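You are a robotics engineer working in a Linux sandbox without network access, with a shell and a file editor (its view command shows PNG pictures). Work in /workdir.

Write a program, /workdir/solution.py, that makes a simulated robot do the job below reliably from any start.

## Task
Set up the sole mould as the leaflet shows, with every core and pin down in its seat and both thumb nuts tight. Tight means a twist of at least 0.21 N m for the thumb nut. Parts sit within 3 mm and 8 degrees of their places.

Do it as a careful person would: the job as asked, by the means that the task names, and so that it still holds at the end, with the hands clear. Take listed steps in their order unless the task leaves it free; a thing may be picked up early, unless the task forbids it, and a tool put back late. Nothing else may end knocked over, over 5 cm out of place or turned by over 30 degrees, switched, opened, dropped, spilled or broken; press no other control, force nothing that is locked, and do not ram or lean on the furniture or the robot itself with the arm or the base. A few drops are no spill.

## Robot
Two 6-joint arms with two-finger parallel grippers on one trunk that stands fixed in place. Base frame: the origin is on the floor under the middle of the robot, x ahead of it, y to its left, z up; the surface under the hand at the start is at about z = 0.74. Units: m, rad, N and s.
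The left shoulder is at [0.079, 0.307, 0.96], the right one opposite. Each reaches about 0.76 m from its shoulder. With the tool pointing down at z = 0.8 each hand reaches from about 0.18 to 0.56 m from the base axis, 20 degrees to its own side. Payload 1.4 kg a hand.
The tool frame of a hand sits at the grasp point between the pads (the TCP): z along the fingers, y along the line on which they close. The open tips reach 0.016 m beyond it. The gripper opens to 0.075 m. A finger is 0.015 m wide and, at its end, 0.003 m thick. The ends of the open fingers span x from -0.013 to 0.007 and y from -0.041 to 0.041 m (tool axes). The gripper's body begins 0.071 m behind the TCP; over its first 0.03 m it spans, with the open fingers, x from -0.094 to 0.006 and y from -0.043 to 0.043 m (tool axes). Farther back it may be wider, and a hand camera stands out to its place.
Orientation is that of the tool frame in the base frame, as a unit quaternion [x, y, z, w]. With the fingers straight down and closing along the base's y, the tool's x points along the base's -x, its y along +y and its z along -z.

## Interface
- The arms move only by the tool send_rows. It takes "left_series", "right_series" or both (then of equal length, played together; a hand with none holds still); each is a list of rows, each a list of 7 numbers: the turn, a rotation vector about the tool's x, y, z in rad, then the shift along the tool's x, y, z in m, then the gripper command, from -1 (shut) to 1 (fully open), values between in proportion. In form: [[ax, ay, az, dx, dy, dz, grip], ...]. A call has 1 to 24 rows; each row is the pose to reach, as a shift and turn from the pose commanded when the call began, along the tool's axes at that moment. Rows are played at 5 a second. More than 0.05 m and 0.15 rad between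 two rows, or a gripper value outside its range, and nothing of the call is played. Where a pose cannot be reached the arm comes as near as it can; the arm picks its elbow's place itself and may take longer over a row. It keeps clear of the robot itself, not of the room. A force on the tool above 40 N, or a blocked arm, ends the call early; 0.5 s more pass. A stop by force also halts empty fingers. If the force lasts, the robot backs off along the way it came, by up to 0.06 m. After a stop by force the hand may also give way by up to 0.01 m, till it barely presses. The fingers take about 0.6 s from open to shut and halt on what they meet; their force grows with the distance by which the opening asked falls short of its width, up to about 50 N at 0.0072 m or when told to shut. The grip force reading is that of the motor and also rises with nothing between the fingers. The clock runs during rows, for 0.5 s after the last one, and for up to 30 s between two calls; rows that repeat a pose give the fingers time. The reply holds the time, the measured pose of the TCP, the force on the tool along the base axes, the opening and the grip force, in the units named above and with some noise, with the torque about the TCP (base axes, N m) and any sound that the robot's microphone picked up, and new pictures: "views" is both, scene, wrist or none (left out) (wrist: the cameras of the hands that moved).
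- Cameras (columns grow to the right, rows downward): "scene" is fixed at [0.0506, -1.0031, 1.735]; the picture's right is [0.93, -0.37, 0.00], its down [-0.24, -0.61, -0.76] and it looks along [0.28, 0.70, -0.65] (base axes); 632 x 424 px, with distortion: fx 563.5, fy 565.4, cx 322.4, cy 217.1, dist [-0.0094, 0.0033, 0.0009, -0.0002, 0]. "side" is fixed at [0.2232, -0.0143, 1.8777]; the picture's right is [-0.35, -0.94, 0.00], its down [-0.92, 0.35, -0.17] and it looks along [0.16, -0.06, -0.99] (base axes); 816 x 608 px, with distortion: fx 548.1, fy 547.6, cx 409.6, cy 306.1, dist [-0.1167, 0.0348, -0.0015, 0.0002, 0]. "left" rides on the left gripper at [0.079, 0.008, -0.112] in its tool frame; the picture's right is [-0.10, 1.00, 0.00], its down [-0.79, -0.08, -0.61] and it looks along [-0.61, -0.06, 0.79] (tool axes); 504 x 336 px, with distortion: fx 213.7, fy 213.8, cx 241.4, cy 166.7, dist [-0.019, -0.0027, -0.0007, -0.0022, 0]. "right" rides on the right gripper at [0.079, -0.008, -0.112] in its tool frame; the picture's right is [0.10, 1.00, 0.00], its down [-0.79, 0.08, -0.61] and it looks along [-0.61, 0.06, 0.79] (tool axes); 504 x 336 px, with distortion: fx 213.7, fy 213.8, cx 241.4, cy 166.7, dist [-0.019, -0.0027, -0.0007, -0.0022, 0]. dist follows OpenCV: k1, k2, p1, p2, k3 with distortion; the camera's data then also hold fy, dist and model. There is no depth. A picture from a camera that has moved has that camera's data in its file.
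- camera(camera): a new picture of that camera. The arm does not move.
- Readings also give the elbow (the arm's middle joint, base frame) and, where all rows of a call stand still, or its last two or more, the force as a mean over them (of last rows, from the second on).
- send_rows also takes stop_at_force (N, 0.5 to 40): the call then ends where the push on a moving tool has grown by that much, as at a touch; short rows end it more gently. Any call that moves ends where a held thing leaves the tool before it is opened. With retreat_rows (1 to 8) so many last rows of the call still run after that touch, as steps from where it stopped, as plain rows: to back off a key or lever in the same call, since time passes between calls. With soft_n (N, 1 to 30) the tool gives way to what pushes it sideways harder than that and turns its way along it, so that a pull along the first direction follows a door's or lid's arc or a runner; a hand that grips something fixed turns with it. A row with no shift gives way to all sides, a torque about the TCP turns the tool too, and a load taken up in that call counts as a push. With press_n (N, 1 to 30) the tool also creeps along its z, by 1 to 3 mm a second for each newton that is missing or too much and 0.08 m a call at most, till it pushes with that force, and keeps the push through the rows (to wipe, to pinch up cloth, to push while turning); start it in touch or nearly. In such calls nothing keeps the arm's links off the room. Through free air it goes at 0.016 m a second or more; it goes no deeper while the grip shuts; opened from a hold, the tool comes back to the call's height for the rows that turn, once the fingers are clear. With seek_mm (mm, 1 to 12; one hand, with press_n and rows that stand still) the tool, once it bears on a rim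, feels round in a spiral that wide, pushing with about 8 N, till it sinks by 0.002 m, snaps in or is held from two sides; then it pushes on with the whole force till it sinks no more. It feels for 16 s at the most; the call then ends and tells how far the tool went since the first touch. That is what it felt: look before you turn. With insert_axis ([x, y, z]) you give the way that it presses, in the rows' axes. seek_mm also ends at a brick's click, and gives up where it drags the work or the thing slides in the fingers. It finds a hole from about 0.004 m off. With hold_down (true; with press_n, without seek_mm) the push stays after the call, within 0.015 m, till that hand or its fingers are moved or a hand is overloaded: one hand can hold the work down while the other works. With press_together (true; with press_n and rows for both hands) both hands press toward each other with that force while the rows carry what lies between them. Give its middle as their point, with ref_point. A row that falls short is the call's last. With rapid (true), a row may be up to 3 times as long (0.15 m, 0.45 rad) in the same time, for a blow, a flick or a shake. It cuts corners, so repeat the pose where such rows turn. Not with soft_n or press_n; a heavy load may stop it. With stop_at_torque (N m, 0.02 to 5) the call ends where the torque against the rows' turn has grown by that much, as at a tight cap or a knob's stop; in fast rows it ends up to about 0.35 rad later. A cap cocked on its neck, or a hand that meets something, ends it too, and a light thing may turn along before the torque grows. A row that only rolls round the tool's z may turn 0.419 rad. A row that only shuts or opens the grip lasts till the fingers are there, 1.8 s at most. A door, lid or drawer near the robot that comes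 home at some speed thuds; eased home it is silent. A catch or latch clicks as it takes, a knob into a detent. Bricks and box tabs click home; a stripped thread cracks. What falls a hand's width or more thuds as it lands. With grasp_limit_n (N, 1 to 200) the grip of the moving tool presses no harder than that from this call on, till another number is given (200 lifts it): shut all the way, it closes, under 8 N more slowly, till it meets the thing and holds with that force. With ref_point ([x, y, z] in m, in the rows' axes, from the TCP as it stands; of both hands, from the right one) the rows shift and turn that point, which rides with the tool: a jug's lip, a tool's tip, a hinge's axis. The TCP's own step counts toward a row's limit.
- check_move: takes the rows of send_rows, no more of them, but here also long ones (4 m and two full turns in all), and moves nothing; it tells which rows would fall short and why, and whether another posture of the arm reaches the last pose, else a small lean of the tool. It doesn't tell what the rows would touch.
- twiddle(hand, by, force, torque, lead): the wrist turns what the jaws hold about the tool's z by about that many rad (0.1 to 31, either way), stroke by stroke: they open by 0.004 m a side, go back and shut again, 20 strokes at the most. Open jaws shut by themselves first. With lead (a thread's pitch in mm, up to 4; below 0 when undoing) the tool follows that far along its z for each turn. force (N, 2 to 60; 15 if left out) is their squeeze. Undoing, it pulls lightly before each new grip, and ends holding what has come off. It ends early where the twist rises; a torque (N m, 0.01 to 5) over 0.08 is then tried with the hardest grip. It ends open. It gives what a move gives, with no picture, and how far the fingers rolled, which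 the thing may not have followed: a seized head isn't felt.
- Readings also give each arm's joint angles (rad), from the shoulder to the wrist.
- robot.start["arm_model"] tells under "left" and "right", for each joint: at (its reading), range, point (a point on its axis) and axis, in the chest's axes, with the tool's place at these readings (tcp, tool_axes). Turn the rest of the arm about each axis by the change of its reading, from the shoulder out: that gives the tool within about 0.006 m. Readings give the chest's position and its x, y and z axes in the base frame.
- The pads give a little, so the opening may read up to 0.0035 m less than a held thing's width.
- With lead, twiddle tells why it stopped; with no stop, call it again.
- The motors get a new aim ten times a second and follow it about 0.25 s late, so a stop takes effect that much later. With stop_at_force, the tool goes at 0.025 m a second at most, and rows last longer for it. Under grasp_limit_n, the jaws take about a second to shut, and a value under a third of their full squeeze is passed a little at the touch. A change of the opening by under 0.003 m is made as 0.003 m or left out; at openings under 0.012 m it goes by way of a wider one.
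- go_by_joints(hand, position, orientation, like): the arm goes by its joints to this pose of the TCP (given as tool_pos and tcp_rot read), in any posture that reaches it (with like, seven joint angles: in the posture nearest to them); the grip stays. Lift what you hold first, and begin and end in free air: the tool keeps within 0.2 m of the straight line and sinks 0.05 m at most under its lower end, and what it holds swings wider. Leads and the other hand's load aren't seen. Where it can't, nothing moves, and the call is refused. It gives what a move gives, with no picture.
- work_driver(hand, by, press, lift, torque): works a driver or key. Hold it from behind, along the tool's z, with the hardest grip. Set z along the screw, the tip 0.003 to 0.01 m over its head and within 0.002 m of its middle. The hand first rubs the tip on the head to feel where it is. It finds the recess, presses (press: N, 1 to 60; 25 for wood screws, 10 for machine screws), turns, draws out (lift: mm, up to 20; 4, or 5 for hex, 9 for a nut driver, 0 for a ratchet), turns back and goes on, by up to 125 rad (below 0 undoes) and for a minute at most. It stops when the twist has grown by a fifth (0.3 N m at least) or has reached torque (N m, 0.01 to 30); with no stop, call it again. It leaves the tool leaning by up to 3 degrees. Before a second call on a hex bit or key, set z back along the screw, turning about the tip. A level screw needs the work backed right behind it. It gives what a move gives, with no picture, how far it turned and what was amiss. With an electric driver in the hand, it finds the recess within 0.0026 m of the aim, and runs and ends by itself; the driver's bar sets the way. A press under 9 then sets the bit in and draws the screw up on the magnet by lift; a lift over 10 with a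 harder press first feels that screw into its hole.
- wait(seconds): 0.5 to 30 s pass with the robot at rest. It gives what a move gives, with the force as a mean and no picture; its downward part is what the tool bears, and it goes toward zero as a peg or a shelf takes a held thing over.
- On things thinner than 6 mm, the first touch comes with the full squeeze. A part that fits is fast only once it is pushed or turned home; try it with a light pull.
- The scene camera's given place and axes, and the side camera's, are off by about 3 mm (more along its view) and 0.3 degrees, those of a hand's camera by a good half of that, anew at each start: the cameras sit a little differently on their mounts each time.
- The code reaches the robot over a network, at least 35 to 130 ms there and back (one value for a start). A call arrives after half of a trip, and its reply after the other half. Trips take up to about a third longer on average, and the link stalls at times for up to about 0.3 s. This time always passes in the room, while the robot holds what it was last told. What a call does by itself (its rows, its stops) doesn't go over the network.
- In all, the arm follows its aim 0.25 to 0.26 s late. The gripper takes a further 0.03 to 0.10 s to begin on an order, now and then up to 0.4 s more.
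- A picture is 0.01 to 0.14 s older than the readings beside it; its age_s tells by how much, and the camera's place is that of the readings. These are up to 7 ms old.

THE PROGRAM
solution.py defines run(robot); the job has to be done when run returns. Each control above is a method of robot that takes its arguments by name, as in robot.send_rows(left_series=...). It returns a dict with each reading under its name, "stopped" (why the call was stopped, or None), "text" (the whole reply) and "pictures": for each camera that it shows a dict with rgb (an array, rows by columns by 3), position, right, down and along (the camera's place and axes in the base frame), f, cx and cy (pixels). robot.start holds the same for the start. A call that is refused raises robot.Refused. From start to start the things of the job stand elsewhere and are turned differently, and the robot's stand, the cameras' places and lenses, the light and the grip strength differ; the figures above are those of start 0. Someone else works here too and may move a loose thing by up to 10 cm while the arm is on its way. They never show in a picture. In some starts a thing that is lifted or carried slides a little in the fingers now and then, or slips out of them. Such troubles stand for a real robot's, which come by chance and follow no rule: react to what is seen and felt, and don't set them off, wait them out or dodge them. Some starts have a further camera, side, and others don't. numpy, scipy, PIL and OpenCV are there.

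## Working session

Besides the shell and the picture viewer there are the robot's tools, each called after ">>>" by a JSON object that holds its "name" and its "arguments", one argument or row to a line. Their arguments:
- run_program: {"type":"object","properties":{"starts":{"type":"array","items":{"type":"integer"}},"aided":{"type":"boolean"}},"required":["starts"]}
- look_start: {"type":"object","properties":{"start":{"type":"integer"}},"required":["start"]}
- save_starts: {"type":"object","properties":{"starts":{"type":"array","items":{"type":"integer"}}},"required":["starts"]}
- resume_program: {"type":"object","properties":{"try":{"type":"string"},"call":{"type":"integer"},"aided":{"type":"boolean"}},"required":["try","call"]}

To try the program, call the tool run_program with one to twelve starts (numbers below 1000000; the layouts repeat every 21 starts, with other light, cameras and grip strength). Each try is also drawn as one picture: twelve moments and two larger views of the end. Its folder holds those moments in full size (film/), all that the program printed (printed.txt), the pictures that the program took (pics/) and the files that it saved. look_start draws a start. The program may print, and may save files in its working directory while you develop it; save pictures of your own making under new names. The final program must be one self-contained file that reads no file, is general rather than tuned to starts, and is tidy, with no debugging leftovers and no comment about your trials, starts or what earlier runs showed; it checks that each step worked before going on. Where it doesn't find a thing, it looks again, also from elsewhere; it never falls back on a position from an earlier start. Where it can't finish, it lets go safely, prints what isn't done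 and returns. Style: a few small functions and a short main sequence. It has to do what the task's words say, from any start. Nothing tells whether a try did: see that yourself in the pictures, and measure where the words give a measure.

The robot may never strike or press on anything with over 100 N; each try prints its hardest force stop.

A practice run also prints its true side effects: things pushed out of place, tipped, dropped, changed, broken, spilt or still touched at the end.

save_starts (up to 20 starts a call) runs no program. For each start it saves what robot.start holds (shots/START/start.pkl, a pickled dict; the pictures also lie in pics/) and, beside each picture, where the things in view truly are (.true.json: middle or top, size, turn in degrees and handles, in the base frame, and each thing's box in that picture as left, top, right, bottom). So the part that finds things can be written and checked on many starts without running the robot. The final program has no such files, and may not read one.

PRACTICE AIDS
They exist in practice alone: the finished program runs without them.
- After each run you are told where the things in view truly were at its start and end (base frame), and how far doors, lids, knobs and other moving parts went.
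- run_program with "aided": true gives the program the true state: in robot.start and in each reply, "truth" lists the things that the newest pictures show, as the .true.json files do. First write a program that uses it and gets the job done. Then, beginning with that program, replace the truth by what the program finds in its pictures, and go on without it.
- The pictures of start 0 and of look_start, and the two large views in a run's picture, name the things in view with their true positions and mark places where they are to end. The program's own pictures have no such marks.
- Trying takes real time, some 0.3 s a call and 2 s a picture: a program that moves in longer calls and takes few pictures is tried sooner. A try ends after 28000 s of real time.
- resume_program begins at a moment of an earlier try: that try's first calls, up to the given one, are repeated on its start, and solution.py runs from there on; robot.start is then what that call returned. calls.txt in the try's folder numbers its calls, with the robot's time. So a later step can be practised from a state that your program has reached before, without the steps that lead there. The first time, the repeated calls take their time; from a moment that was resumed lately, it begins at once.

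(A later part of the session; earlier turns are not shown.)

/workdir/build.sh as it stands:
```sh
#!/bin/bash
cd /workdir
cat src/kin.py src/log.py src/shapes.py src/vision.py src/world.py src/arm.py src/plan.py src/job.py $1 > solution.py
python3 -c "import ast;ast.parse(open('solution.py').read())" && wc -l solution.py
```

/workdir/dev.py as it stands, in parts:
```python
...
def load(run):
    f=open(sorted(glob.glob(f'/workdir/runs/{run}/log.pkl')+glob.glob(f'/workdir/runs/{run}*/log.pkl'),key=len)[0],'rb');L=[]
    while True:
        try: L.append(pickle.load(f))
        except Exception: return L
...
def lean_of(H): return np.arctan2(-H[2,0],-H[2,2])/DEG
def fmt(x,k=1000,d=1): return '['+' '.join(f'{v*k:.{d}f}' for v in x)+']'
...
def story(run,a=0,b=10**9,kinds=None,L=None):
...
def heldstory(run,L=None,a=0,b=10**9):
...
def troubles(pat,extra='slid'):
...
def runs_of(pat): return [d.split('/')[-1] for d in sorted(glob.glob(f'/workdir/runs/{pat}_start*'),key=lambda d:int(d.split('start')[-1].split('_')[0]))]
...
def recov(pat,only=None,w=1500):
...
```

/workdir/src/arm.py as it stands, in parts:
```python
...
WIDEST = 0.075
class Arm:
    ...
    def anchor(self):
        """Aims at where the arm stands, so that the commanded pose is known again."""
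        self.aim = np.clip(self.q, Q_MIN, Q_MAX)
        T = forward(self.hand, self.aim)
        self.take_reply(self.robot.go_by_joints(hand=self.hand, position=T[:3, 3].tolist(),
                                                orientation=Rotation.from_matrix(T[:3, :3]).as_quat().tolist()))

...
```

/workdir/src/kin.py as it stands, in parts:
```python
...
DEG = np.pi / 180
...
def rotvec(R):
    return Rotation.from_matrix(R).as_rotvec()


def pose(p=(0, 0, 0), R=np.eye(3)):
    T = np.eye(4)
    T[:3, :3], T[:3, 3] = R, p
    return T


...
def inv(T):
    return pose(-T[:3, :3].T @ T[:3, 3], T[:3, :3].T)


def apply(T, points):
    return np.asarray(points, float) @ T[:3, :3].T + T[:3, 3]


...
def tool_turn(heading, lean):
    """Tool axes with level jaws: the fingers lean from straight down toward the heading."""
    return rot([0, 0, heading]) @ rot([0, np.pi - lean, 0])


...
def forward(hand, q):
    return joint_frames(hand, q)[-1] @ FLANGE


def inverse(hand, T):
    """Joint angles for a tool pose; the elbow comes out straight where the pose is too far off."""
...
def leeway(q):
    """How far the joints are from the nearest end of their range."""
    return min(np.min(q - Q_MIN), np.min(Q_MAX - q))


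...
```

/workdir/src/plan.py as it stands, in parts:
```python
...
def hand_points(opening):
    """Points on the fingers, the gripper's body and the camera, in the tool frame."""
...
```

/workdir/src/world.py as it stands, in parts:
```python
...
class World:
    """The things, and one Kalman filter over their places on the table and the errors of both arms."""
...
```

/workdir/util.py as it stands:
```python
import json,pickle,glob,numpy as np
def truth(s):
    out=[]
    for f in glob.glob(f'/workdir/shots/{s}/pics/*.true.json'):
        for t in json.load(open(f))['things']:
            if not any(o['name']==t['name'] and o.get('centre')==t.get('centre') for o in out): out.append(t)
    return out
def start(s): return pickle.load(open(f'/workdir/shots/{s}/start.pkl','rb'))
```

>>> {"name": "run_program", "arguments": {
  "starts": [92,85,86,105,106,107,108,109,110,111,112,113],
  "aided": true
}}

```text
start 92: the program ran to its end; ended at 1141 s after 712 calls; force stops 0; side effects: none; picture: runs/024_start92/film.png
truly, at the start (base frame, m): heel core middle [0.357, 0.202, 0.75], turned -88.0 degrees; left toe core middle [0.598, 0.416, 0.749], turned -97.0 degrees; size stamp middle [0.487, -0.429, 0.761], turned -63.0 degrees; strap pin middle [0.526, -0.409, 0.761], turned -63.0 degrees; strap pin middle [0.544, -0.445, 0.761], turned -63.0 degrees; left mould ring middle [0.546, 0.158, 0.749], turned -91.0 degrees; heel core middle [0.477, 0.404, 0.75], turned -85.0 degrees; right toe core middle [0.576, 0.311, 0.749], turned -94.0 degrees; size stamp middle [0.505, -0.465, 0.761], turned -63.0 degrees; strap pin middle [0.562, -0.391, 0.761], turned -63.0 degrees; strap pin middle [0.58, -0.426, 0.761], turned -63.0 degrees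; right mould ring middle [0.538, -0.273, 0.749], turned -90.0 degrees; sprue bush middle [0.608, -0.389, 0.76], turned -63.0 degrees; thumb nut middle [0.747, 0.301, 0.747], turned -76.0 degrees; thumb nut middle [0.696, 0.262, 0.747], turned -94.0 degrees; pin rack middle [0.551, -0.419, 0.75], turned -63.0 degrees
truly, at the end (base frame, m): heel core middle [0.525, 0.019, 0.776], turned -90.0 degrees; left toe core middle [0.632, 0.019, 0.775], turned -90.0 degrees; size stamp middle [0.561, 0.019, 0.773], turned -91.0 degrees; strap pin middle [0.587, 0.039, 0.773], turned -92.0 degrees; strap pin middle [0.587, -0.001, 0.773], turned -12.0 degrees; left mould ring middle [0.577, 0.02, 0.781], turned -90.0 degrees; heel core middle [0.524, -0.119, 0.776], turned -91.0 degrees; right toe core middle [0.632, -0.119, 0.775], turned -91.0 degrees; size stamp middle [0.561, -0.119, 0.773], turned -91.0 degrees; strap pin middle [0.587, -0.099, 0.773], turned -91.0 degrees; strap pin middle [0.587, -0.139, 0.773], turned -32.0 degrees; right mould ring middle [0.577, -0.118, 0.781], turned -90.0 degrees; sprue bush middle [0.555, -0.05, 0.772], turned -28.0 degrees; thumb nut middle [0.477, -0.119, 0.791], turned -135.0 degrees; thumb nut middle [0.477, 0.019, 0.791], turned -172.0 degrees; pin rack middle [0.552, -0.417, 0.75], turned -63.0 degrees
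The mould is set up.

start 85: the program ran to its end; ended at 1127 s after 751 calls; force stops 1, the hardest at 40 N; side effects: none; picture: runs/024_start85/film.png
truly, at the start (base frame, m): heel core middle [0.395, 0.269, 0.75], turned -86.0 degrees; left toe core middle [0.56, 0.416, 0.749], turned -86.0 degrees; size stamp middle [0.413, -0.392, 0.761], turned -111.0 degrees; strap pin middle [0.454, -0.408, 0.761], turned -111.0 degrees; strap pin middle [0.44, -0.446, 0.761], turned -111.0 degrees; left mould ring middle [0.504, 0.158, 0.749], turned -101.0 degrees; heel core middle [0.476, 0.367, 0.75], turned -72.0 degrees; right toe core middle [0.566, 0.283, 0.749], turned -116.0 degrees; size stamp middle [0.399, -0.43, 0.761], turned -111.0 degrees; strap pin middle [0.492, -0.423, 0.761], turned -111.0 degrees; strap pin middle [0.477, -0.46, 0.761], turned -111.0 degrees; right mould ring middle [0.573, -0.268, 0.749], turned -104.0 degrees; sprue bush middle [0.523, -0.457, 0.76], turned -111.0 degrees; thumb nut middle [0.637, 0.282, 0.747], turned -100.0 degrees; thumb nut middle [0.79, 0.242, 0.747], turned -88.0 degrees; pin rack middle [0.464, -0.434, 0.75], turned -111.0 degrees
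truly, at the end (base frame, m): heel core middle [0.525, 0.019, 0.776], turned -90.0 degrees; left toe core middle [0.632, 0.019, 0.775], turned -90.0 degrees; size stamp middle [0.561, -0.119, 0.773], turned -91.0 degrees; strap pin middle [0.587, -0.001, 0.773], turned -90.0 degrees; strap pin middle [0.587, 0.039, 0.773], turned -90.0 degrees; left mould ring middle [0.576, 0.02, 0.781], turned -90.0 degrees; heel core middle [0.525, -0.119, 0.776], turned -90.0 degrees; right toe core middle [0.632, -0.119, 0.775], turned -90.0 degrees; size stamp middle [0.561, 0.019, 0.773], turned -87.0 degrees; strap pin middle [0.587, -0.139, 0.773], turned -91.0 degrees; strap pin middle [0.587, -0.099, 0.773], turned -89.0 degrees; right mould ring middle [0.578, -0.119, 0.781], turned -90.0 degrees; sprue bush middle [0.555, -0.05, 0.772], turned -90.0 degrees; thumb nut middle [0.477, 0.019, 0.791], turned -158.0 degrees; thumb nut middle [0.477, -0.119, 0.791], turned -157.0 degrees; pin rack middle [0.467, -0.43, 0.75], turned -112.0 degrees
The mould is set up.

start 86: the program ran to its end; ended at 1133 s after 762 calls; force stops 0; side effects: none; picture: runs/024_start86/film.png
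truly, at the start (base frame, m): heel core middle [0.424, 0.265, 0.75], turned -90.0 degrees; left toe core middle [0.579, 0.392, 0.749], turned -57.0 degrees; size stamp middle [0.402, -0.382, 0.761], turned -99.0 degrees; strap pin middle [0.445, -0.389, 0.761], turned -99.0 degrees; strap pin middle [0.439, -0.429, 0.761], turned -99.0 degrees; left mould ring middle [0.581, 0.153, 0.749], turned -93.0 degrees; heel core middle [0.441, 0.355, 0.75], turned -55.0 degrees; right toe core middle [0.585, 0.273, 0.749], turned -90.0 degrees; size stamp middle [0.395, -0.422, 0.761], turned -99.0 degrees; strap pin middle [0.484, -0.396, 0.761], turned -99.0 degrees; strap pin middle [0.478, -0.435, 0.761], turned -99.0 degrees; right mould ring middle [0.491, -0.256, 0.749], turned -90.0 degrees; sprue bush middle [0.523, -0.423, 0.76], turned -99.0 degrees; thumb nut middle [0.72, 0.307, 0.747], turned -90.0 degrees; thumb nut middle [0.712, 0.382, 0.747], turned -98.0 degrees; pin rack middle [0.46, -0.412, 0.75], turned -99.0 degrees
truly, at the end (base frame, m): heel core middle [0.525, 0.019, 0.776], turned -90.0 degrees; left toe core middle [0.632, 0.019, 0.775], turned -89.0 degrees; size stamp middle [0.561, -0.119, 0.773], turned -93.0 degrees; strap pin middle [0.587, -0.001, 0.773], turned -92.0 degrees; strap pin middle [0.587, 0.039, 0.773], turned -94.0 degrees; left mould ring middle [0.576, 0.02, 0.781], turned -90.0 degrees; heel core middle [0.525, -0.119, 0.776], turned -90.0 degrees; right toe core middle [0.632, -0.119, 0.775], turned -90.0 degrees; size stamp middle [0.561, 0.019, 0.773], turned -90.0 degrees; strap pin middle [0.587, -0.139, 0.773], turned -93.0 degrees; strap pin middle [0.587, -0.099, 0.773], turned -89.0 degrees; right mould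 ring middle [0.578, -0.118, 0.781], turned -90.0 degrees; sprue bush middle [0.555, -0.05, 0.772], turned -91.0 degrees; thumb nut middle [0.477, -0.119, 0.791], turned -155.0 degrees; thumb nut middle [0.477, 0.019, 0.791], turned -162.0 degrees; pin rack middle [0.462, -0.408, 0.75], turned -100.0 degrees
The mould is set up.

start 105: the program ran to its end; ended at 1114 s after 721 calls; force stops 0; side effects: none; picture: runs/024_start105/film.png
truly, at the start (base frame, m): heel core middle [0.394, 0.298, 0.75], turned -113.0 degrees; left toe core middle [0.573, 0.394, 0.749], turned -110.0 degrees; size stamp middle [0.51, -0.391, 0.761], turned -115.0 degrees; strap pin middle [0.55, -0.409, 0.761], turned -115.0 degrees; strap pin middle [0.533, -0.445, 0.761], turned -115.0 degrees; left mould ring middle [0.469, 0.168, 0.749], turned -100.0 degrees; heel core middle [0.461, 0.294, 0.75], turned -86.0 degrees; right toe core middle [0.563, 0.312, 0.749], turned -101.0 degrees; size stamp middle [0.493, -0.427, 0.761], turned -115.0 degrees; strap pin middle [0.586, -0.426, 0.761], turned -115.0 degrees; strap pin middle [0.569, -0.462, 0.761], turned -115.0 degrees; right mould ring middle [0.558, -0.253, 0.749], turned -97.0 degrees; sprue bush middle [0.616, -0.462, 0.76], turned -115.0 degrees; thumb nut middle [0.66, 0.232, 0.747], turned -95.0 degrees; thumb nut middle [0.783, 0.235, 0.747], turned -55.0 degrees; pin rack middle [0.558, -0.435, 0.75], turned -115.0 degrees
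truly, at the end (base frame, m): heel core middle [0.524, 0.019, 0.776], turned -90.0 degrees; left toe core middle [0.632, 0.019, 0.775], turned -90.0 degrees; size stamp middle [0.561, -0.119, 0.773], turned -89.0 degrees; strap pin middle [0.587, -0.001, 0.773], turned -89.0 degrees; strap pin middle [0.587, 0.039, 0.773], turned -88.0 degrees; left mould ring middle [0.577, 0.02, 0.781], turned -90.0 degrees; heel core middle [0.524, -0.119, 0.776], turned -91.0 degrees; right toe core middle [0.632, -0.119, 0.775], turned -90.0 degrees; size stamp middle [0.561, 0.019, 0.773], turned -88.0 degrees; strap pin middle [0.587, -0.139, 0.773], turned -88.0 degrees; strap pin middle [0.587, -0.099, 0.773], turned -90.0 degrees; right mould ring middle [0.577, -0.118, 0.781], turned -90.0 degrees; sprue bush middle [0.555, -0.05, 0.772], turned -91.0 degrees; thumb nut middle [0.477, 0.019, 0.791], turned -130.0 degrees; thumb nut middle [0.477, -0.119, 0.791], turned -122.0 degrees; pin rack middle [0.558, -0.435, 0.75], turned -115.0 degrees
The mould is set up.

start 106: the program ran to its end; ended at 1315 s after 938 calls; force stops 1, the hardest at 40 N; side effects: none; picture: runs/024_start106/film.png
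truly, at the start (base frame, m): heel core middle [0.395, 0.269, 0.75], turned -86.0 degrees; left toe core middle [0.56, 0.416, 0.749], turned -86.0 degrees; size stamp middle [0.413, -0.392, 0.761], turned -111.0 degrees; strap pin middle [0.454, -0.408, 0.761], turned -111.0 degrees; strap pin middle [0.44, -0.446, 0.761], turned -111.0 degrees; left mould ring middle [0.504, 0.158, 0.749], turned -101.0 degrees; heel core middle [0.476, 0.367, 0.75], turned -72.0 degrees; right toe core middle [0.566, 0.283, 0.749], turned -116.0 degrees; size stamp middle [0.399, -0.43, 0.761], turned -111.0 degrees; strap pin middle [0.492, -0.423, 0.761], turned -111.0 degrees; strap pin middle [0.477, -0.46, 0.761], turned -111.0 degrees; right mould ring middle [0.573, -0.268, 0.749], turned -104.0 degrees; sprue bush middle [0.523, -0.457, 0.76], turned -111.0 degrees; thumb nut middle [0.637, 0.282, 0.747], turned -100.0 degrees; thumb nut middle [0.79, 0.242, 0.747], turned -88.0 degrees; pin rack middle [0.464, -0.434, 0.75], turned -111.0 degrees
truly, at the end (base frame, m): heel core middle [0.525, 0.019, 0.776], turned -90.0 degrees; left toe core middle [0.633, 0.019, 0.775], turned -90.0 degrees; size stamp middle [0.561, -0.119, 0.773], turned -91.0 degrees; strap pin middle [0.587, -0.001, 0.773], turned -91.0 degrees; strap pin middle [0.587, 0.039, 0.773], turned -89.0 degrees; left mould ring middle [0.576, 0.02, 0.781], turned -90.0 degrees; heel core middle [0.524, -0.119, 0.776], turned -90.0 degrees; right toe core middle [0.633, -0.119, 0.775], turned -90.0 degrees; size stamp middle [0.561, 0.019, 0.773], turned -89.0 degrees; strap pin middle [0.587, -0.139, 0.773], turned -91.0 degrees; strap pin middle [0.587, -0.099, 0.773], turned -89.0 degrees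; right mould ring middle [0.577, -0.118, 0.781], turned -90.0 degrees; sprue bush middle [0.555, -0.05, 0.772], turned -90.0 degrees; thumb nut middle [0.477, 0.019, 0.791], turned -153.0 degrees; thumb nut middle [0.477, -0.119, 0.791], turned -153.0 degrees; pin rack middle [0.466, -0.432, 0.75], turned -112.0 degrees
The mould is set up.

start 107: the program ran to its end; ended at 1125 s after 695 calls; force stops 0; side effects: none; picture: runs/024_start107/film.png
truly, at the start (base frame, m): heel core middle [0.424, 0.265, 0.75], turned -90.0 degrees; left toe core middle [0.579, 0.392, 0.749], turned -57.0 degrees; size stamp middle [0.402, -0.382, 0.761], turned -99.0 degrees; strap pin middle [0.445, -0.389, 0.761], turned -99.0 degrees; strap pin middle [0.439, -0.429, 0.761], turned -99.0 degrees; left mould ring middle [0.581, 0.153, 0.749], turned -93.0 degrees; heel core middle [0.441, 0.355, 0.75], turned -55.0 degrees; right toe core middle [0.585, 0.273, 0.749], turned -90.0 degrees; size stamp middle [0.395, -0.422, 0.761], turned -99.0 degrees; strap pin middle [0.484, -0.396, 0.761], turned -99.0 degrees; strap pin middle [0.478, -0.435, 0.761], turned -99.0 degrees; right mould ring middle [0.491, -0.256, 0.749], turned -90.0 degrees; sprue bush middle [0.523, -0.423, 0.76], turned -99.0 degrees; thumb nut middle [0.72, 0.307, 0.747], turned -90.0 degrees; thumb nut middle [0.712, 0.382, 0.747], turned -98.0 degrees; pin rack middle [0.46, -0.412, 0.75], turned -99.0 degrees
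truly, at the end (base frame, m): heel core middle [0.525, 0.02, 0.776], turned -90.0 degrees; left toe core middle [0.632, 0.019, 0.775], turned -90.0 degrees; size stamp middle [0.561, -0.119, 0.773], turned -89.0 degrees; strap pin middle [0.587, -0.001, 0.773], turned -90.0 degrees; strap pin middle [0.587, 0.039, 0.773], turned -90.0 degrees; left mould ring middle [0.577, 0.02, 0.781], turned -90.0 degrees; heel core middle [0.525, -0.119, 0.776], turned -90.0 degrees; right toe core middle [0.632, -0.119, 0.775], turned -90.0 degrees; size stamp middle [0.561, 0.019, 0.773], turned -90.0 degrees; strap pin middle [0.587, -0.139, 0.773], turned -89.0 degrees; strap pin middle [0.587, -0.099, 0.773], turned -89.0 degrees; right mould ring middle [0.577, -0.119, 0.781], turned -90.0 degrees; sprue bush middle [0.555, -0.05, 0.772], turned -90.0 degrees; thumb nut middle [0.477, -0.119, 0.791], turned -158.0 degrees; thumb nut middle [0.477, 0.019, 0.791], turned -161.0 degrees; pin rack middle [0.462, -0.413, 0.75], turned -99.0 degrees
The mould is set up.

start 108: the program ran to its end; ended at 1207 s after 790 calls; force stops 0; side effects: none; picture: runs/024_start108/film.png
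truly, at the start (base frame, m): heel core middle [0.497, 0.26, 0.75], turned -123.0 degrees; left toe core middle [0.556, 0.39, 0.749], turned -95.0 degrees; size stamp middle [0.415, -0.412, 0.761], turned -98.0 degrees; strap pin middle [0.459, -0.419, 0.761], turned -98.0 degrees; strap pin middle [0.453, -0.458, 0.761], turned -98.0 degrees; left mould ring middle [0.603, 0.145, 0.749], turned -82.0 degrees; heel core middle [0.374, 0.372, 0.75], turned -66.0 degrees; right toe core middle [0.581, 0.278, 0.749], turned -77.0 degrees; size stamp middle [0.41, -0.452, 0.761], turned -98.0 degrees; strap pin middle [0.498, -0.425, 0.761], turned -98.0 degrees; strap pin middle [0.493, -0.464, 0.761], turned -98.0 degrees; right mould ring middle [0.602, -0.271, 0.749], turned -107.0 degrees; sprue bush middle [0.537, -0.45, 0.76], turned -98.0 degrees; thumb nut middle [0.744, 0.285, 0.747], turned -113.0 degrees; thumb nut middle [0.76, 0.34, 0.747], turned -69.0 degrees; pin rack middle [0.474, -0.441, 0.75], turned -98.0 degrees
truly, at the end (base frame, m): heel core middle [0.525, -0.119, 0.776], turned -90.0 degrees; left toe core middle [0.632, 0.019, 0.775], turned -90.0 degrees; size stamp middle [0.561, -0.119, 0.773], turned -92.0 degrees; strap pin middle [0.587, -0.001, 0.773], turned -92.0 degrees; strap pin middle [0.587, 0.039, 0.773], turned -90.0 degrees; left mould ring middle [0.577, 0.02, 0.781], turned -90.0 degrees; heel core middle [0.525, 0.019, 0.776], turned -90.0 degrees; right toe core middle [0.632, -0.119, 0.775], turned -90.0 degrees; size stamp middle [0.561, 0.019, 0.773], turned -88.0 degrees; strap pin middle [0.587, -0.139, 0.773], turned -90.0 degrees; strap pin middle [0.587, -0.099, 0.773], turned -91.0 degrees; right mould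 ring middle [0.577, -0.119, 0.781], turned -90.0 degrees; sprue bush middle [0.555, -0.05, 0.772], turned -102.0 degrees; thumb nut middle [0.477, 0.019, 0.791], turned 32.0 degrees; thumb nut middle [0.477, -0.119, 0.791], turned -140.0 degrees; pin rack middle [0.473, -0.442, 0.75], turned -97.0 degrees
The mould is set up.

start 109: the program ran to its end; ended at 1072 s after 713 calls; force stops 1, the hardest at 40 N; side effects: none; picture: runs/024_start109/film.png
truly, at the start (base frame, m): heel core middle [0.493, 0.278, 0.75], turned -101.0 degrees; left toe core middle [0.571, 0.377, 0.749], turned -99.0 degrees; size stamp middle [0.471, -0.449, 0.761], turned -69.0 degrees; strap pin middle [0.512, -0.433, 0.761], turned -69.0 degrees; strap pin middle [0.527, -0.471, 0.761], turned -69.0 degrees; left mould ring middle [0.506, 0.169, 0.749], turned -98.0 degrees; heel core middle [0.387, 0.287, 0.75], turned -49.0 degrees; right toe core middle [0.575, 0.292, 0.749], turned -114.0 degrees; size stamp middle [0.485, -0.486, 0.761], turned -69.0 degrees; strap pin middle [0.55, -0.419, 0.761], turned -69.0 degrees; strap pin middle [0.564, -0.456, 0.761], turned -69.0 degrees; right mould ring middle [0.658, -0.293, 0.749], turned -85.0 degrees; sprue bush middle [0.596, -0.423, 0.76], turned -69.0 degrees; thumb nut middle [0.669, 0.255, 0.747], turned -81.0 degrees; thumb nut middle [0.67, 0.333, 0.747], turned -71.0 degrees; pin rack middle [0.536, -0.446, 0.75], turned -69.0 degrees
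truly, at the end (base frame, m): heel core middle [0.525, -0.119, 0.776], turned -90.0 degrees; left toe core middle [0.633, 0.019, 0.775], turned -90.0 degrees; size stamp middle [0.561, 0.019, 0.773], turned -87.0 degrees; strap pin middle [0.587, 0.039, 0.773], turned -89.0 degrees; strap pin middle [0.587, -0.001, 0.773], turned -89.0 degrees; left mould ring middle [0.577, 0.02, 0.781], turned -90.0 degrees; heel core middle [0.524, 0.019, 0.776], turned -90.0 degrees; right toe core middle [0.632, -0.119, 0.775], turned -90.0 degrees; size stamp middle [0.561, -0.119, 0.773], turned -87.0 degrees; strap pin middle [0.587, -0.099, 0.773], turned -89.0 degrees; strap pin middle [0.587, -0.139, 0.773], turned -88.0 degrees; right mould ring middle [0.578, -0.118, 0.781], turned -90.0 degrees; sprue bush middle [0.555, -0.05, 0.772], turned -29.0 degrees; thumb nut middle [0.477, 0.019, 0.791], turned -133.0 degrees; thumb nut middle [0.477, -0.119, 0.791], turned -131.0 degrees; pin rack middle [0.538, -0.449, 0.75], turned -68.0 degrees
The mould is set up.

start 110: the program ran to its end; ended at 561 s after 388 calls; force stops 0; side effects: none; picture: runs/024_start110/film.png
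truly, at the start (base frame, m): heel core middle [0.369, 0.263, 0.75], turned -112.0 degrees; left toe core middle [0.572, 0.406, 0.749], turned -108.0 degrees; size stamp middle [0.377, -0.418, 0.761], turned -67.0 degrees; strap pin middle [0.418, -0.401, 0.761], turned -67.0 degrees; strap pin middle [0.433, -0.438, 0.761], turned -67.0 degrees; left mould ring middle [0.609, 0.151, 0.749], turned -78.0 degrees; heel core middle [0.406, 0.374, 0.75], turned -95.0 degrees; right toe core middle [0.548, 0.317, 0.749], turned -98.0 degrees; size stamp middle [0.393, -0.454, 0.761], turned -67.0 degrees; strap pin middle [0.455, -0.385, 0.761], turned -67.0 degrees; strap pin middle [0.47, -0.422, 0.761], turned -67.0 degrees; right mould ring middle [0.602, -0.269, 0.749], turned -88.0 degrees; sprue bush middle [0.501, -0.387, 0.76], turned -67.0 degrees; thumb nut middle [0.698, 0.296, 0.747], turned -65.0 degrees; thumb nut middle [0.772, 0.367, 0.747], turned -117.0 degrees; pin rack middle [0.442, -0.412, 0.75], turned -67.0 degrees
truly, at the end (base frame, m): heel core middle [0.524, 0.019, 0.776], turned -89.0 degrees; left toe core middle [0.632, 0.019, 0.775], turned -90.0 degrees; size stamp middle [0.377, -0.418, 0.761], turned -67.0 degrees; strap pin middle [0.418, -0.401, 0.761], turned -67.0 degrees; strap pin middle [0.433, -0.438, 0.761], turned -67.0 degrees; left mould ring middle [0.609, 0.151, 0.749], turned -78.0 degrees; heel core middle [0.525, -0.119, 0.776], turned -90.0 degrees; right toe core middle [0.289, -0.073, 0.749], turned -91.0 degrees; size stamp middle [0.393, -0.454, 0.761], turned -67.0 degrees; strap pin middle [0.455, -0.385, 0.761], turned -67.0 degrees; strap pin middle [0.47, -0.422, 0.761], turned -67.0 degrees; right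 mould ring middle [0.602, -0.269, 0.749], turned -88.0 degrees; sprue bush middle [0.501, -0.387, 0.76], turned -67.0 degrees; thumb nut middle [0.698, 0.296, 0.747], turned -65.0 degrees; thumb nut middle [0.772, 0.367, 0.747], turned -117.0 degrees; pin rack middle [0.442, -0.412, 0.75], turned -67.0 degrees
Stopped at the right toe core: out of reach. Not done: right toe core, left size stamp, right size stamp, left strap pin of the left sole, right strap pin of the left sole, left strap pin of the right sole, right strap pin of the right sole, sprue bush, left ring, right ring, left thumb nut, right thumb nut.

start 111: the program ran to its end; ended at 1086 s after 681 calls; force stops 0; side effects: none; picture: runs/024_start111/film.png
truly, at the start (base frame, m): heel core middle [0.41, 0.268, 0.75], turned -99.0 degrees; left toe core middle [0.574, 0.384, 0.749], turned -88.0 degrees; size stamp middle [0.496, -0.457, 0.761], turned -63.0 degrees; strap pin middle [0.535, -0.436, 0.761], turned -63.0 degrees; strap pin middle [0.553, -0.472, 0.761], turned -63.0 degrees; left mould ring middle [0.526, 0.177, 0.749], turned -90.0 degrees; heel core middle [0.459, 0.367, 0.75], turned -43.0 degrees; right toe core middle [0.575, 0.305, 0.749], turned -109.0 degrees; size stamp middle [0.514, -0.492, 0.761], turned -63.0 degrees; strap pin middle [0.571, -0.418, 0.761], turned -63.0 degrees; strap pin middle [0.589, -0.454, 0.761], turned -63.0 degrees; right mould ring middle [0.46, -0.266, 0.749], turned -112.0 degrees; sprue bush middle [0.617, -0.417, 0.76], turned -63.0 degrees; thumb nut middle [0.692, 0.298, 0.747], turned -83.0 degrees; thumb nut middle [0.663, 0.397, 0.747], turned -81.0 degrees; pin rack middle [0.56, -0.446, 0.75],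 turned -63.0 degrees
truly, at the end (base frame, m): heel core middle [0.524, 0.019, 0.776], turned -90.0 degrees; left toe core middle [0.632, 0.019, 0.775], turned -90.0 degrees; size stamp middle [0.561, 0.019, 0.773], turned -90.0 degrees; strap pin middle [0.587, 0.039, 0.773], turned -91.0 degrees; strap pin middle [0.587, -0.001, 0.773], turned -16.0 degrees; left mould ring middle [0.577, 0.02, 0.781], turned -90.0 degrees; heel core middle [0.525, -0.119, 0.776], turned -90.0 degrees; right toe core middle [0.632, -0.119, 0.775], turned -90.0 degrees; size stamp middle [0.561, -0.119, 0.773], turned -91.0 degrees; strap pin middle [0.587, -0.099, 0.773], turned -30.0 degrees; strap pin middle [0.587, -0.139, 0.773], turned -31.0 degrees; right mould ring middle [0.577, -0.118, 0.781], turned -90.0 degrees; sprue bush middle [0.555, -0.05, 0.772], turned -15.0 degrees; thumb nut middle [0.477, -0.119, 0.791], turned -155.0 degrees; thumb nut middle [0.477, 0.019, 0.791], turned -131.0 degrees; pin rack middle [0.56, -0.444, 0.75], turned -64.0 degrees
The mould is set up.

start 112: the program ran to its end; ended at 1165 s after 746 calls; force stops 0; side effects: none; picture: runs/024_start112/film.png
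truly, at the start (base frame, m): heel core middle [0.398, 0.151, 0.75], turned -95.0 degrees; left toe core middle [0.555, 0.397, 0.749], turned -80.0 degrees; size stamp middle [0.495, -0.471, 0.761], turned -61.0 degrees; strap pin middle [0.533, -0.45, 0.761], turned -61.0 degrees; strap pin middle [0.553, -0.485, 0.761], turned -61.0 degrees; left mould ring middle [0.571, 0.147, 0.749], turned -93.0 degrees; heel core middle [0.418, 0.312, 0.75], turned -39.0 degrees; right toe core middle [0.559, 0.303, 0.749], turned -102.0 degrees; size stamp middle [0.514, -0.506, 0.761], turned -61.0 degrees; strap pin middle [0.568, -0.43, 0.761], turned -61.0 degrees; strap pin middle [0.588, -0.465, 0.761], turned -61.0 degrees; right mould ring middle [0.48, -0.3, 0.749], turned -95.0 degrees; sprue bush middle [0.615, -0.427, 0.76], turned -61.0 degrees; thumb nut middle [0.73, 0.307, 0.747], turned -91.0 degrees; thumb nut middle [0.678, 0.371, 0.747], turned -103.0 degrees; pin rack middle [0.559, -0.459, 0.75], turned -61.0 degrees
truly, at the end (base frame, m): heel core middle [0.525, 0.019, 0.776], turned -90.0 degrees; left toe core middle [0.632, 0.019, 0.775], turned -90.0 degrees; size stamp middle [0.561, 0.019, 0.773], turned -91.0 degrees; strap pin middle [0.587, 0.039, 0.773], turned -29.0 degrees; strap pin middle [0.587, -0.001, 0.773], turned -16.0 degrees; left mould ring middle [0.576, 0.02, 0.781], turned -90.0 degrees; heel core middle [0.525, -0.119, 0.776], turned -90.0 degrees; right toe core middle [0.633, -0.119, 0.775], turned -90.0 degrees; size stamp middle [0.561, -0.119, 0.773], turned -89.0 degrees; strap pin middle [0.587, -0.099, 0.773], turned -29.0 degrees; strap pin middle [0.587, -0.139, 0.773], turned -31.0 degrees; right mould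 ring middle [0.577, -0.118, 0.781], turned -90.0 degrees; sprue bush middle [0.556, -0.05, 0.772], turned -13.0 degrees; thumb nut middle [0.477, -0.119, 0.791], turned -149.0 degrees; thumb nut middle [0.477, 0.019, 0.791], turned -163.0 degrees; pin rack middle [0.558, -0.464, 0.75], turned -60.0 degrees
The mould is set up.

start 113: the program ran to its end; ended at 1120 s after 710 calls; force stops 0; side effects: none; picture: runs/024_start113/film.png
truly, at the start (base frame, m): heel core middle [0.357, 0.202, 0.75], turned -88.0 degrees; left toe core middle [0.598, 0.416, 0.749], turned -97.0 degrees; size stamp middle [0.487, -0.429, 0.761], turned -63.0 degrees; strap pin middle [0.526, -0.409, 0.761], turned -63.0 degrees; strap pin middle [0.544, -0.445, 0.761], turned -63.0 degrees; left mould ring middle [0.546, 0.158, 0.749], turned -91.0 degrees; heel core middle [0.477, 0.404, 0.75], turned -85.0 degrees; right toe core middle [0.576, 0.311, 0.749], turned -94.0 degrees; size stamp middle [0.505, -0.465, 0.761], turned -63.0 degrees; strap pin middle [0.562, -0.391, 0.761], turned -63.0 degrees; strap pin middle [0.58, -0.426, 0.761], turned -63.0 degrees; right mould ring middle [0.538, -0.273, 0.749], turned -90.0 degrees; sprue bush middle [0.608, -0.389, 0.76], turned -63.0 degrees; thumb nut middle [0.747, 0.301, 0.747], turned -76.0 degrees; thumb nut middle [0.696, 0.262, 0.747], turned -94.0 degrees
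truly, at the end (base frame, m): heel core middle [0.525, 0.019, 0.776], turned -90.0 degrees; left toe core middle [0.632, 0.019, 0.775], turned -90.0 degrees; size stamp middle [0.561, 0.019, 0.773], turned -91.0 degrees; strap pin middle [0.587, 0.039, 0.773], turned -90.0 degrees; strap pin middle [0.587, -0.001, 0.773], turned -14.0 degrees; left mould ring middle [0.577, 0.02, 0.781], turned -90.0 degrees; heel core middle [0.524, -0.119, 0.776], turned -90.0 degrees; right toe core middle [0.633, -0.119, 0.775], turned -90.0 degrees; size stamp middle [0.561, -0.119, 0.773], turned -91.0 degrees; strap pin middle [0.587, -0.099, 0.773], turned -89.0 degrees; strap pin middle [0.587, -0.139, 0.773], turned -31.0 degrees; right mould ring middle [0.577, -0.118, 0.781], turned -90.0 degrees; sprue bush middle [0.555, -0.05, 0.772], turned -28.0 degrees; thumb nut middle [0.477, -0.119, 0.791], turned -141.0 degrees; thumb nut middle [0.477, 0.019, 0.791], turned -162.0 degrees; pin rack middle [0.551, -0.418, 0.75], turned -62.0 degrees
The mould is set up.
```

```bash
cd /workdir; python3 - <<'E'
exec(open('dev.py').read())
troubles('024')
recov('024_start92',w=500)
L=load('024_start110');k=0
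for n,g,r,c in L:
    if n=='send': s=g
    if n=='plan' and c>100 and k<3: print(c,'plan',g['thing'],g['hand'],g['grip'],lean_of(g['hold']),g['cost'],g['final'])
    if n=='send_rows' and 'out of reach' in r['text']:
        k+=1
        if k<3: print(c,s['hand'],'q',s['q']);print(s['aims'].round(2));print([forward(s['hand'],q)[:3,3].round(3).tolist() for q in s['aims'][[0,-1]]]);print(r['text'][:900])
E
```

```text
024_start85
024_start86 | 394 SLID left ring 0.00>0.72 [-1 0 -3 -2 47 1] | 394 left ring: it has shifted in the finger
024_start92 | 67 heel: it is not where it was | 372 left ring: it slipped out of the finger | 442 SLID nut 0.00>0.47 [-0 -0 -10 2 -2 -0]
024_start105 | 65 heel: it is not where it was
024_start106 | 147 left toe: it doesn't go into its seat 193
024_start107 | 377 right ring: it slipped out of the finger
024_start108 | 338 bush: it slipped out of the finger | 472 nut: it is not where it was
024_start109
024_start110 | 124 left toe: it slipped out of the finger | 185 right toe: it is not where it was | 206 right toe: out of reach 215 224 233 242 251 260 269 278 287 296 305 314 323 332 341 350 359 368 377 386
024_start111
024_start112
024_start113 | 144 right toe: the hand can't be lined up
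024_start92 |32 plan l25F|40 too|58 low|63 plan l1|67 not where it was|70 plan l1|78 too|87 plan r16F|96 too|110 low|119 plan l42F|127 too|139 low|144 plan l1|152 too|161 plan r37F|170 too|184 low|193 plan r40F|201 too|211 low|216 plan r22F|224 too|236 low|241 plan r43F|249 too|259 low|264 plan r37F|272 too|282 low|287 plan r31F|295 too|305 low|310 plan r28F|318 too|328 low|333 plan r28F|341 too|353 low|358 plan l28F|367 too|372 it slipped out o|378 FOUND  t0/0 [0 0 0]|378 plan l28F|388 too|398 low|403 plan
110 plan left toe core left (0.0015, -0.0045, 0.9075712110370513, 0.0605) 41.50000000000002 2.800108556273294 True
130 plan left toe core left (0.0015, -0.0045, 0.9075712110370513, 0.0605) 41.50000000000002 2.772307844514158 True
163 plan right toe core left (-0.008, 0.0, 0.0, 0.054) 0.9999999999999958 3.048786943483789 False
180 plan right toe core right (0.0, -0.003, 1.5707963267948966, 0.055) 31.00000000000001 1.9342640368044224 True
198 plan right toe core right (0.0, -0.003, 1.5707963267948966, 0.055) 31.00000000000001 1.969627766845771 True
201 right q [ 0.9501  0.1031  0.75    0.3342 -0.4224  0.9858]
[[ 0.94  0.14  0.77  0.3  -0.41  0.97]
 [ 0.94  0.16  0.79  0.26 -0.41  0.97]
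 [ 0.94  0.19  0.81  0.21 -0.42  0.96]
 [ 0.94  0.23  0.82  0.15 -0.42  0.96]
 [ 0.94  0.26  0.83  0.11 -0.42  0.96]
 [ 0.94  0.27  0.84  0.1  -0.42  0.96]
 [ 0.94  0.27  0.84  0.1  -0.42  0.96]]
[[0.273, -0.063, 0.832], [0.275, -0.065, 0.789]]
time_s: 356.0
left_tool_pos: [0.2959, 0.4221, 0.9316]
left_tcp_rot: [-0.004, 1.0, 0.003, -0.001]
left_ft_force: [0.4, 0.8, -0.5]
left_moment: [0.0, -0.1, -0.03]
left_grip_width: 0.066
left_grasp_force: 0.1
left_joint angles: [-0.408, 0.145, 0.0, 1.866, 1.131, 1.578, -0.401]
left_elbow: [0.1127, 0.323, 1.221]
right_tool_pos: [0.275, -0.0611, 0.8233]
right_tcp_rot: [0.056, 0.96, 0.033, 0.273]
right_ft_force: [-0.5, 0.6, 2.1]
right_moment: [-0.02, 0.04, -0.07]
right_grip_width: 0.0729
right_grasp_force: 0.1
right_joint angles: [0.944, 0.162, 0.0, 2.358, 0.248, 1.991, 0.983]
right_elbow: [0.097, -0.2488, 1.221]
right hand out of reach, approached as far as the arm can: row 3 (row 3: the arm would meet the robot's body; short by 0.004 m and 0.0 rad)
right joints allow a turn about the tool's z of: [1.047, -1.92]
chest position: [0.0001, -0.0001, 0.96]
chest axes: [[1.0, 0.0, 0.0], [0.0, 1.0, 
204 right q [ 0.9465  0.1615  0.7856  0.2485 -0.4201  0.9769]
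[[ 0.95  0.19  0.8   0.21 -0.42  0.98]
 [ 0.95  0.23  0.82  0.15 -0.43  0.97]
 [ 0.95  0.26  0.83  0.11 -0.43  0.96]
 [ 0.95  0.27  0.84  0.1  -0.43  0.96]
 [ 0.95  0.27  0.84  0.1  -0.43  0.96]]
[[0.274, -0.063, 0.812], [0.275, -0.065, 0.789]]
time_s: 358.7
left_tool_pos: [0.2971, 0.4218, 0.9312]
left_tcp_rot: [-0.002, 1.0, 0.003, 0.001]
left_ft_force: [-1.4, -0.1, -0.7]
left_moment: [-0.01, 0.0, 0.02]
left_grip_width: 0.066
left_grasp_force: 0.0
left_joint angles: [-0.407, 0.145, 0.0, 1.864, 1.127, 1.574, -0.403]
left_elbow: [0.1127, 0.323, 1.221]
right_tool_pos: [0.2751, -0.0602, 0.8236]
right_tcp_rot: [0.054, 0.96, 0.034, 0.273]
right_ft_force: [0.4, -0.7, 1.9]
right_moment: [-0.05, 0.04, 0.03]
right_grip_width: 0.0729
right_grasp_force: 0.1
right_joint angles: [0.946, 0.162, 0.0, 2.358, 0.243, 1.991, 0.977]
right_elbow: [0.097, -0.2491, 1.2211]
right hand out of reach, approached as far as the arm can: row 1 (row 1: the arm would meet the robot's body; short by 0.004 m and 0.0 rad)
right joints allow a turn about the tool's z of: [1.047, 0.0]
chest position: [0.0001, -0.0001, 0.96]
chest axes: [[1.0, 0.0, 0.0], [0.0, 1.0, 
207 plan right toe core right (0.0, -0.003, 1.5707963267948966, 0.055) 31.00000000000001 1.967258811742938 True
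```

```bash
cd /workdir; python3 - <<'E'
exec(open('dev.py').read())
for run in runs_of('024'):
    L=load(run);last=None;st=None;ph=0;nn=0;tw=[];out=''
    for n,g,r,c in L:
        if n in('plan','took','lowered','pushed','stroke','twist','trim'): last=(c,n,g.get('thing'))
        if n=='state': st=g
        if n=='plan': ph=0
        if n=='sits' and 'nut' in g['thing']: ph=2;out+=' |'
        if n=='nudge' and ph==2: nn+=1
        if n=='twist': tw.append(g['turned']*1000)
        if n=='stroke': out+=(' '+','.join(f'{t:.0f}' for t in tw)) if len(tw)>1 else '.';tw=[]
        if r and n!='start' and r.get('stopped') and 'left the tool' not in r['stopped']:
            h=st['hand'];print('   ',c,r['stopped'][:60],last,fmt(st['tool'][:3,3],1000,0),st['q'][2].round(2),st['held'])
    print(run[9:],'nudges',nn,out)
story('024_start106',105,150,'plan took lowered pushed trouble')
heldstory('024_start106',a=100,b=240)
E
cat > exp/e12.py <<'E'


def run(robot):
    world = World(robot)
    arm = world.arms[1]
    arm.anchor()
    rng = np.random.default_rng(1)
    for y in (-0.35, -0.25, -0.18, -0.12, -0.06, 0, 0.06):
        for heading, lean, z in ((0, 0, .76), (0, 30, .76), (0, 30, .85), (60, 30, .76), (-60, 30, .76), (120, 10, .76)):
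            poses = [pose([x, y, z], tool_turn(heading * DEG, lean * DEG)) for x in np.linspace(0.39, 0.16, 24)]
            poses = [T for T in poses if leeway(inverse("right", T)) > 0]
            if not poses:
                continue
            steps = [inv(forward("right", arm.aim)) @ T for T in poses]
            rows = [[*rotvec(D[:3, :3]).tolist(), *D[:3, 3].tolist(), 1] for D in steps]
            text = robot.check_move(right_series=rows)["text"]
            import re
            m = re.search(r"row (\d+)[^\n]*body", text)
            T = poses[int(m.group(1)) - 1] if m else poses[-1]
            P = apply(T, hand_points(WIDEST))
            print(y, heading, lean, z, "BODY" if m else "free", round(T[0, 3], 2), P[np.argmin(P[:, 0])].round(3).tolist(), round(np.hypot(*P[:, :2].T).min(), 3))
    print(text[:400])
E
./build.sh exp/e12.py
```

```text
    529 stopped in row 4 (left hand): the force on the tool passed i (528, 'trim', None) [484 17 809] -1.03 None
85 nudges 20  | 36,38... 35,32,30,33,31,34... 34,38.... 15,14,13,11,12,8 | |............. 23,13,11,10,7,7 |
86 nudges 7  |......... 37,38... 12,10,7,6,5,7 | |............. 20,11,11,9,8,8 |
92 nudges 1  |.............. 7,9,7,9,7,7 | |........... 36,36,39. 9,6,6,8,12,7 |
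105 nudges 2  |.............. 10,7,9,7,7,8 | |............. 18,15,13,12,14,10 |
    644 stopped in row 4 (left hand): the force on the tool passed i (643, 'trim', None) [486 18 806] -0.95 None
106 nudges 20  |.... 32,29,33,32,38...... 36,36,40. 33,12,12,11,8,13 | |............. 8,6,7,5,7,6 |
107 nudges 2  |............. 11,8,8,6,6,7 | |............. 23,15,18,14,10,9 |
108 nudges 2  |............ 37,40 17,13,12,12,9,11 | |............. 20,18,15,16,15,14 |
    454 stopped in row 4 (left hand): the force on the tool passed i (453, 'trim', None) [478 22 807] -0.69 None
109 nudges 4  |............. 17,14,14,12,12,13 | |............. 19,14,12,12,10,9 |
110 nudges 0 
111 nudges 2  |. 37,42......... 36,38. 11,15,12,13,24,23 | |............. 15,9,9,7,8,8 |
112 nudges 0  |............. 9,8,6,8,6,6 | |.......... 37,41.. 11,6,7,6,7,7 |
113 nudges 2  |... 37,38... 37,39..... 7,8,7,7,5,6 | |.. 35,35,36,40... 36,35,35,38. 36,38. 34,34,36,35,38.. 15,9,10,9,7,9 |
110 took thing=left toe core local=[12.0 4.0 23.1] yaw -119 tilt 135.3
124 lowered thing=left toe core error=[1.4 0.5 -4.1 -13.3 -3.5 2.7]
126 pushed thing=left toe core error=[0.9 -0.5 -4.9 -11.8 -2.5 0.4] gap=0.00525
133 lowered thing=left toe core error=[2.6 0.5 -3.6 -9.6 -15.4 0.3]
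135 pushed thing=left toe core error=[1.2 -0.5 -4.8 -8.8 -8.3 -4.0] gap=0.0052
144 lowered thing=left toe core error=[1.5 1.3 -5.7 -5.5 -11.0 1.1]
146 pushed thing=left toe core error=[0.9 -0.2 -5.8 -1.7 -12.2 -5.7] gap=0.00619
147 trouble thing=left toe core text=it doesn't go into its seat

left toe core: 112 [0.1 -0.7 -0.5] t0/0 | 115 [1.5 -0.6 -0.5] t1/1 | 150 [1.7 -2.5 -3.3] t2/0 | 166 [1.1 -1.8 -0.9] t1/1 | 169 [1.6 -0.1 -1.8] t4/2 | 171 [1.1 -0.9 -0.4] t1/0 | 223 [11.1 -3.4 13.1] t3/1 | 225 [1.1 -0.6 -0.2] t2/2 | 231 [1.2 -0.8 1.2] t2/2 | 233 [1.0 -0.9 -0.8] t1/1 | 238 [2.3 -0.8 -1.0] t1/2 | 
1846 solution.py
```

>>> {"name": "run_program", "arguments": {
  "starts": [110],
  "aided": true
}}

```text
start 110: the program ran to its end; ended at 5 s after 42 calls; force stops 0; side effects: none; picture: runs/025_start110/film.png
truly, at the start (base frame, m): heel core middle [0.369, 0.263, 0.75], turned -112.0 degrees; left toe core middle [0.572, 0.406, 0.749], turned -108.0 degrees; size stamp middle [0.377, -0.418, 0.761], turned -67.0 degrees; strap pin middle [0.418, -0.401, 0.761], turned -67.0 degrees; strap pin middle [0.433, -0.438, 0.761], turned -67.0 degrees; left mould ring middle [0.609, 0.151, 0.749], turned -78.0 degrees; heel core middle [0.406, 0.374, 0.75], turned -95.0 degrees; right toe core middle [0.548, 0.317, 0.749], turned -98.0 degrees; size stamp middle [0.393, -0.454, 0.761], turned -67.0 degrees; strap pin middle [0.455, -0.385, 0.761], turned -67.0 degrees; strap pin middle [0.47, -0.422, 0.761], turned -67.0 degrees; right mould ring middle [0.602, -0.269, 0.749], turned -88.0 degrees; sprue bush middle [0.501, -0.387, 0.76], turned -67.0 degrees; thumb nut middle [0.698, 0.296, 0.747], turned -65.0 degrees; thumb nut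 middle [0.772, 0.367, 0.747], turned -117.0 degrees; pin rack middle [0.442, -0.412, 0.75], turned -67.0 degrees
truly, at the end (base frame, m): heel core middle [0.369, 0.263, 0.75], turned -112.0 degrees; left toe core middle [0.572, 0.406, 0.749], turned -108.0 degrees; size stamp middle [0.377, -0.418, 0.761], turned -67.0 degrees; strap pin middle [0.418, -0.401, 0.761], turned -67.0 degrees; strap pin middle [0.433, -0.438, 0.761], turned -67.0 degrees; left mould ring middle [0.609, 0.151, 0.749], turned -78.0 degrees; heel core middle [0.406, 0.374, 0.75], turned -95.0 degrees; right toe core middle [0.548, 0.317, 0.749], turned -98.0 degrees; size stamp middle [0.393, -0.454, 0.761], turned -67.0 degrees; strap pin middle [0.455, -0.385, 0.761], turned -67.0 degrees; strap pin middle [0.47, -0.422, 0.761], turned -67.0 degrees; right mould ring middle [0.602, -0.269, 0.749], turned -88.0 degrees; sprue bush middle [0.501, -0.387, 0.76], turned -67.0 degrees; thumb nut middle [0.698, 0.296, 0.747], turned -65.0 degrees; thumb nut middle [0.772, 0.367, 0.747], turned -117.0 degrees; pin rack middle [0.442, -0.412, 0.75], turned -67.0 degrees
-0.35 0 0 0.76 BODY 0.19 [0.081, -0.35, 0.846] 0.328
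-0.35 0 30 0.76 BODY 0.31 [0.148, -0.35, 0.822] 0.351
-0.35 0 30 0.85 BODY 0.22 [0.058, -0.35, 0.912] 0.323
-0.35 60 30 0.76 BODY 0.23 [0.121, -0.474, 0.822] 0.355
-0.35 -60 30 0.76 BODY 0.25 [0.141, -0.226, 0.822] 0.266
-0.25 0 0 0.76 BODY 0.19 [0.081, -0.25, 0.846] 0.233
-0.25 0 30 0.76 BODY 0.31 [0.148, -0.25, 0.822] 0.264
-0.25 0 30 0.85 BODY 0.24 [0.078, -0.25, 0.912] 0.232
-0.25 60 30 0.76 BODY 0.23 [0.121, -0.374, 0.822] 0.274
-0.25 -60 30 0.76 BODY 0.25 [0.141, -0.126, 0.822] 0.189
-0.25 120 10 0.76 BODY 0.25 [0.169, -0.204, 0.844] 0.263
-0.18 0 0 0.76 BODY 0.17 [0.061, -0.18, 0.846] 0.16
-0.18 0 30 0.76 BODY 0.31 [0.148, -0.18, 0.822] 0.209
-0.18 0 30 0.85 BODY 0.17 [0.008, -0.18, 0.912] 0.148
-0.18 60 30 0.76 BODY 0.23 [0.121, -0.304, 0.822] 0.226
-0.18 -60 30 0.76 BODY 0.25 [0.141, -0.056, 0.822] 0.152
-0.18 120 10 0.76 BODY 0.25 [0.169, -0.134, 0.844] 0.215
-0.12 0 0 0.76 BODY 0.16 [0.051, -0.12, 0.846] 0.102
-0.12 0 30 0.76 BODY 0.31 [0.148, -0.12, 0.822] 0.172
-0.12 0 30 0.85 BODY 0.17 [0.008, -0.12, 0.912] 0.088
-0.12 60 30 0.76 BODY 0.23 [0.121, -0.244, 0.822] 0.195
-0.12 -60 30 0.76 BODY 0.25 [0.141, 0.004, 0.822] 0.141
-0.12 120 10 0.76 BODY 0.25 [0.169, -0.074, 0.844] 0.184
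-0.06 0 0 0.76 BODY 0.16 [0.051, -0.06, 0.846] 0.058
-0.06 0 30 0.76 BODY 0.31 [0.148, -0.06, 0.822] 0.151
-0.06 0 30 0.85 BODY 0.17 [0.008, -0.06, 0.912] 0.029
-0.06 60 30 0.76 BODY 0.23 [0.121, -0.184, 0.822] 0.167
-0.06 -60 30 0.76 free 0.29 [0.181, 0.064, 0.822] 0.192
-0.06 120 10 0.76 BODY 0.25 [0.169, -0.014, 0.844] 0.17
0 0 0 0.76 BODY 0.16 [0.051, 0.0, 0.846] 0.051
0 0 30 0.76 BODY 0.31 [0.148, 0.0, 0.822] 0.148
0 0 30 0.85 BODY 0.17 [0.008, 0.0, 0.912] 0.008
0 60 30 0.76 BODY 0.23 [0.121, -0.124, 0.822] 0.155
0 -60 30 0.76 free 0.33 [0.221, 0.124, 0.822] 0.254
0 120 10 0.76 BODY 0.25 [0.169, 0.046, 0.844] 0.171
0.06 0 0 0.76 BODY 0.16 [0.051, 0.06, 0.846] 0.058
0.06 0 30 0.76 BODY 0.31 [0.148, 0.06, 0.822] 0.151
0.06 0 30 0.85 BODY 0.17 [0.008, 0.06, 0.912] 0.029
0.06 60 30 0.76 BODY 0.23 [0.121, -0.064, 0.822] 0.137
0.06 -60 30 0.76 free 0.37 [0.261, 0.184, 0.822] 0.301
0.06 120 10 0.76 BODY 0.25 [0.169, 0.106, 0.844] 0.184
right hand would fall short: row 15, 16, 17, 18, 19, 20, 21, 22, 23, 24 (row 15: the arm would meet the robot's body; short by 0.009 m and 0.0 rad; no clear posture reaches the last pose from here)
```

```bash
cd /workdir; python3 - <<'E'
exec(open('dev.py').read())
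for run in runs_of('024')+runs_of('023')+runs_of('019')+runs_of('017')+runs_of('022'):
    stop=None
    for n,g,r,c in load(run):
        if n=='trim': e=g['error']
        if n=='state': st=g
        if n=='send': s=g
        if r and n!='start' and r.get('stopped') and 'force' in r['stopped']:
            print(run,c,r['stopped'][8:30],len(s['aims']),fmt(e[:3],1000,0),fmt(s['aims'][1]-s['q'],1000,0),fmt(st['tool'][:3,3],1000,0),st['held'])
E
```

```text
024_start85 529 in row 4 (left hand):  4 [-2 2 -6] [0 83 47 -1 0 72] [484 17 809] None
024_start106 644 in row 4 (left hand):  4 [-2 1 -3] [0 -4 56 -1 0 58] [486 18 806] None
024_start109 454 in row 4 (left hand):  4 [-3 2 -4] [0 -4 94 -1 0 -40] [478 22 807] None
023_start86 754 in row 4 (left hand):  4 [-3 3 -7] [0 -4 116 -80 0 32] [490 17 810] None
023_start86 805 in row 4 (left hand):  4 [-5 3 -7] [0 -4 109 -1 0 -58] [491 16 811] None
023_start98 507 in row 4 (left hand):  4 [-2 3 -3] [0 -4 55 -1 47 35] [473 18 806] None
023_start104 496 in row 4 (left hand):  4 [-1 1 -3] [0 -4 59 -70 0 0] [477 16 806] None
019_start44 427 in row 4 (left hand):  4 [-3 2 -5] [0 -4 102 -1 0 -37] [490 14 808] None
019_start45 457 in row 3 (right hand): 9 [0 -0 1] [1 50 16 -64 -1 -11] [546 -51 802] sprue bush
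019_start51 559 in row 4 (left hand):  4 [-5 3 -5] [0 -4 109 -1 0 -50] [478 21 809] None
017_start23 530 in row 4 (left hand):  4 [-6 4 -7] [0 -4 119 -1 0 0] [491 15 811] None
017_start24 551 in row 4 (left hand):  4 [-2 2 -3] [0 -4 57 -1 43 -41] [468 12 806] None
017_start24 605 in row 4 (left hand):  4 [-2 2 -2] [0 -4 50 -1 0 0] [468 13 805] None
017_start24 643 in row 4 (left hand):  4 [-1 1 -3] [0 -4 53 -1 40 -63] [469 13 806] None
017_start35 584 in row 4 (left hand):  4 [-2 2 -2] [0 -4 54 -1 48 33] [475 17 805] None
```

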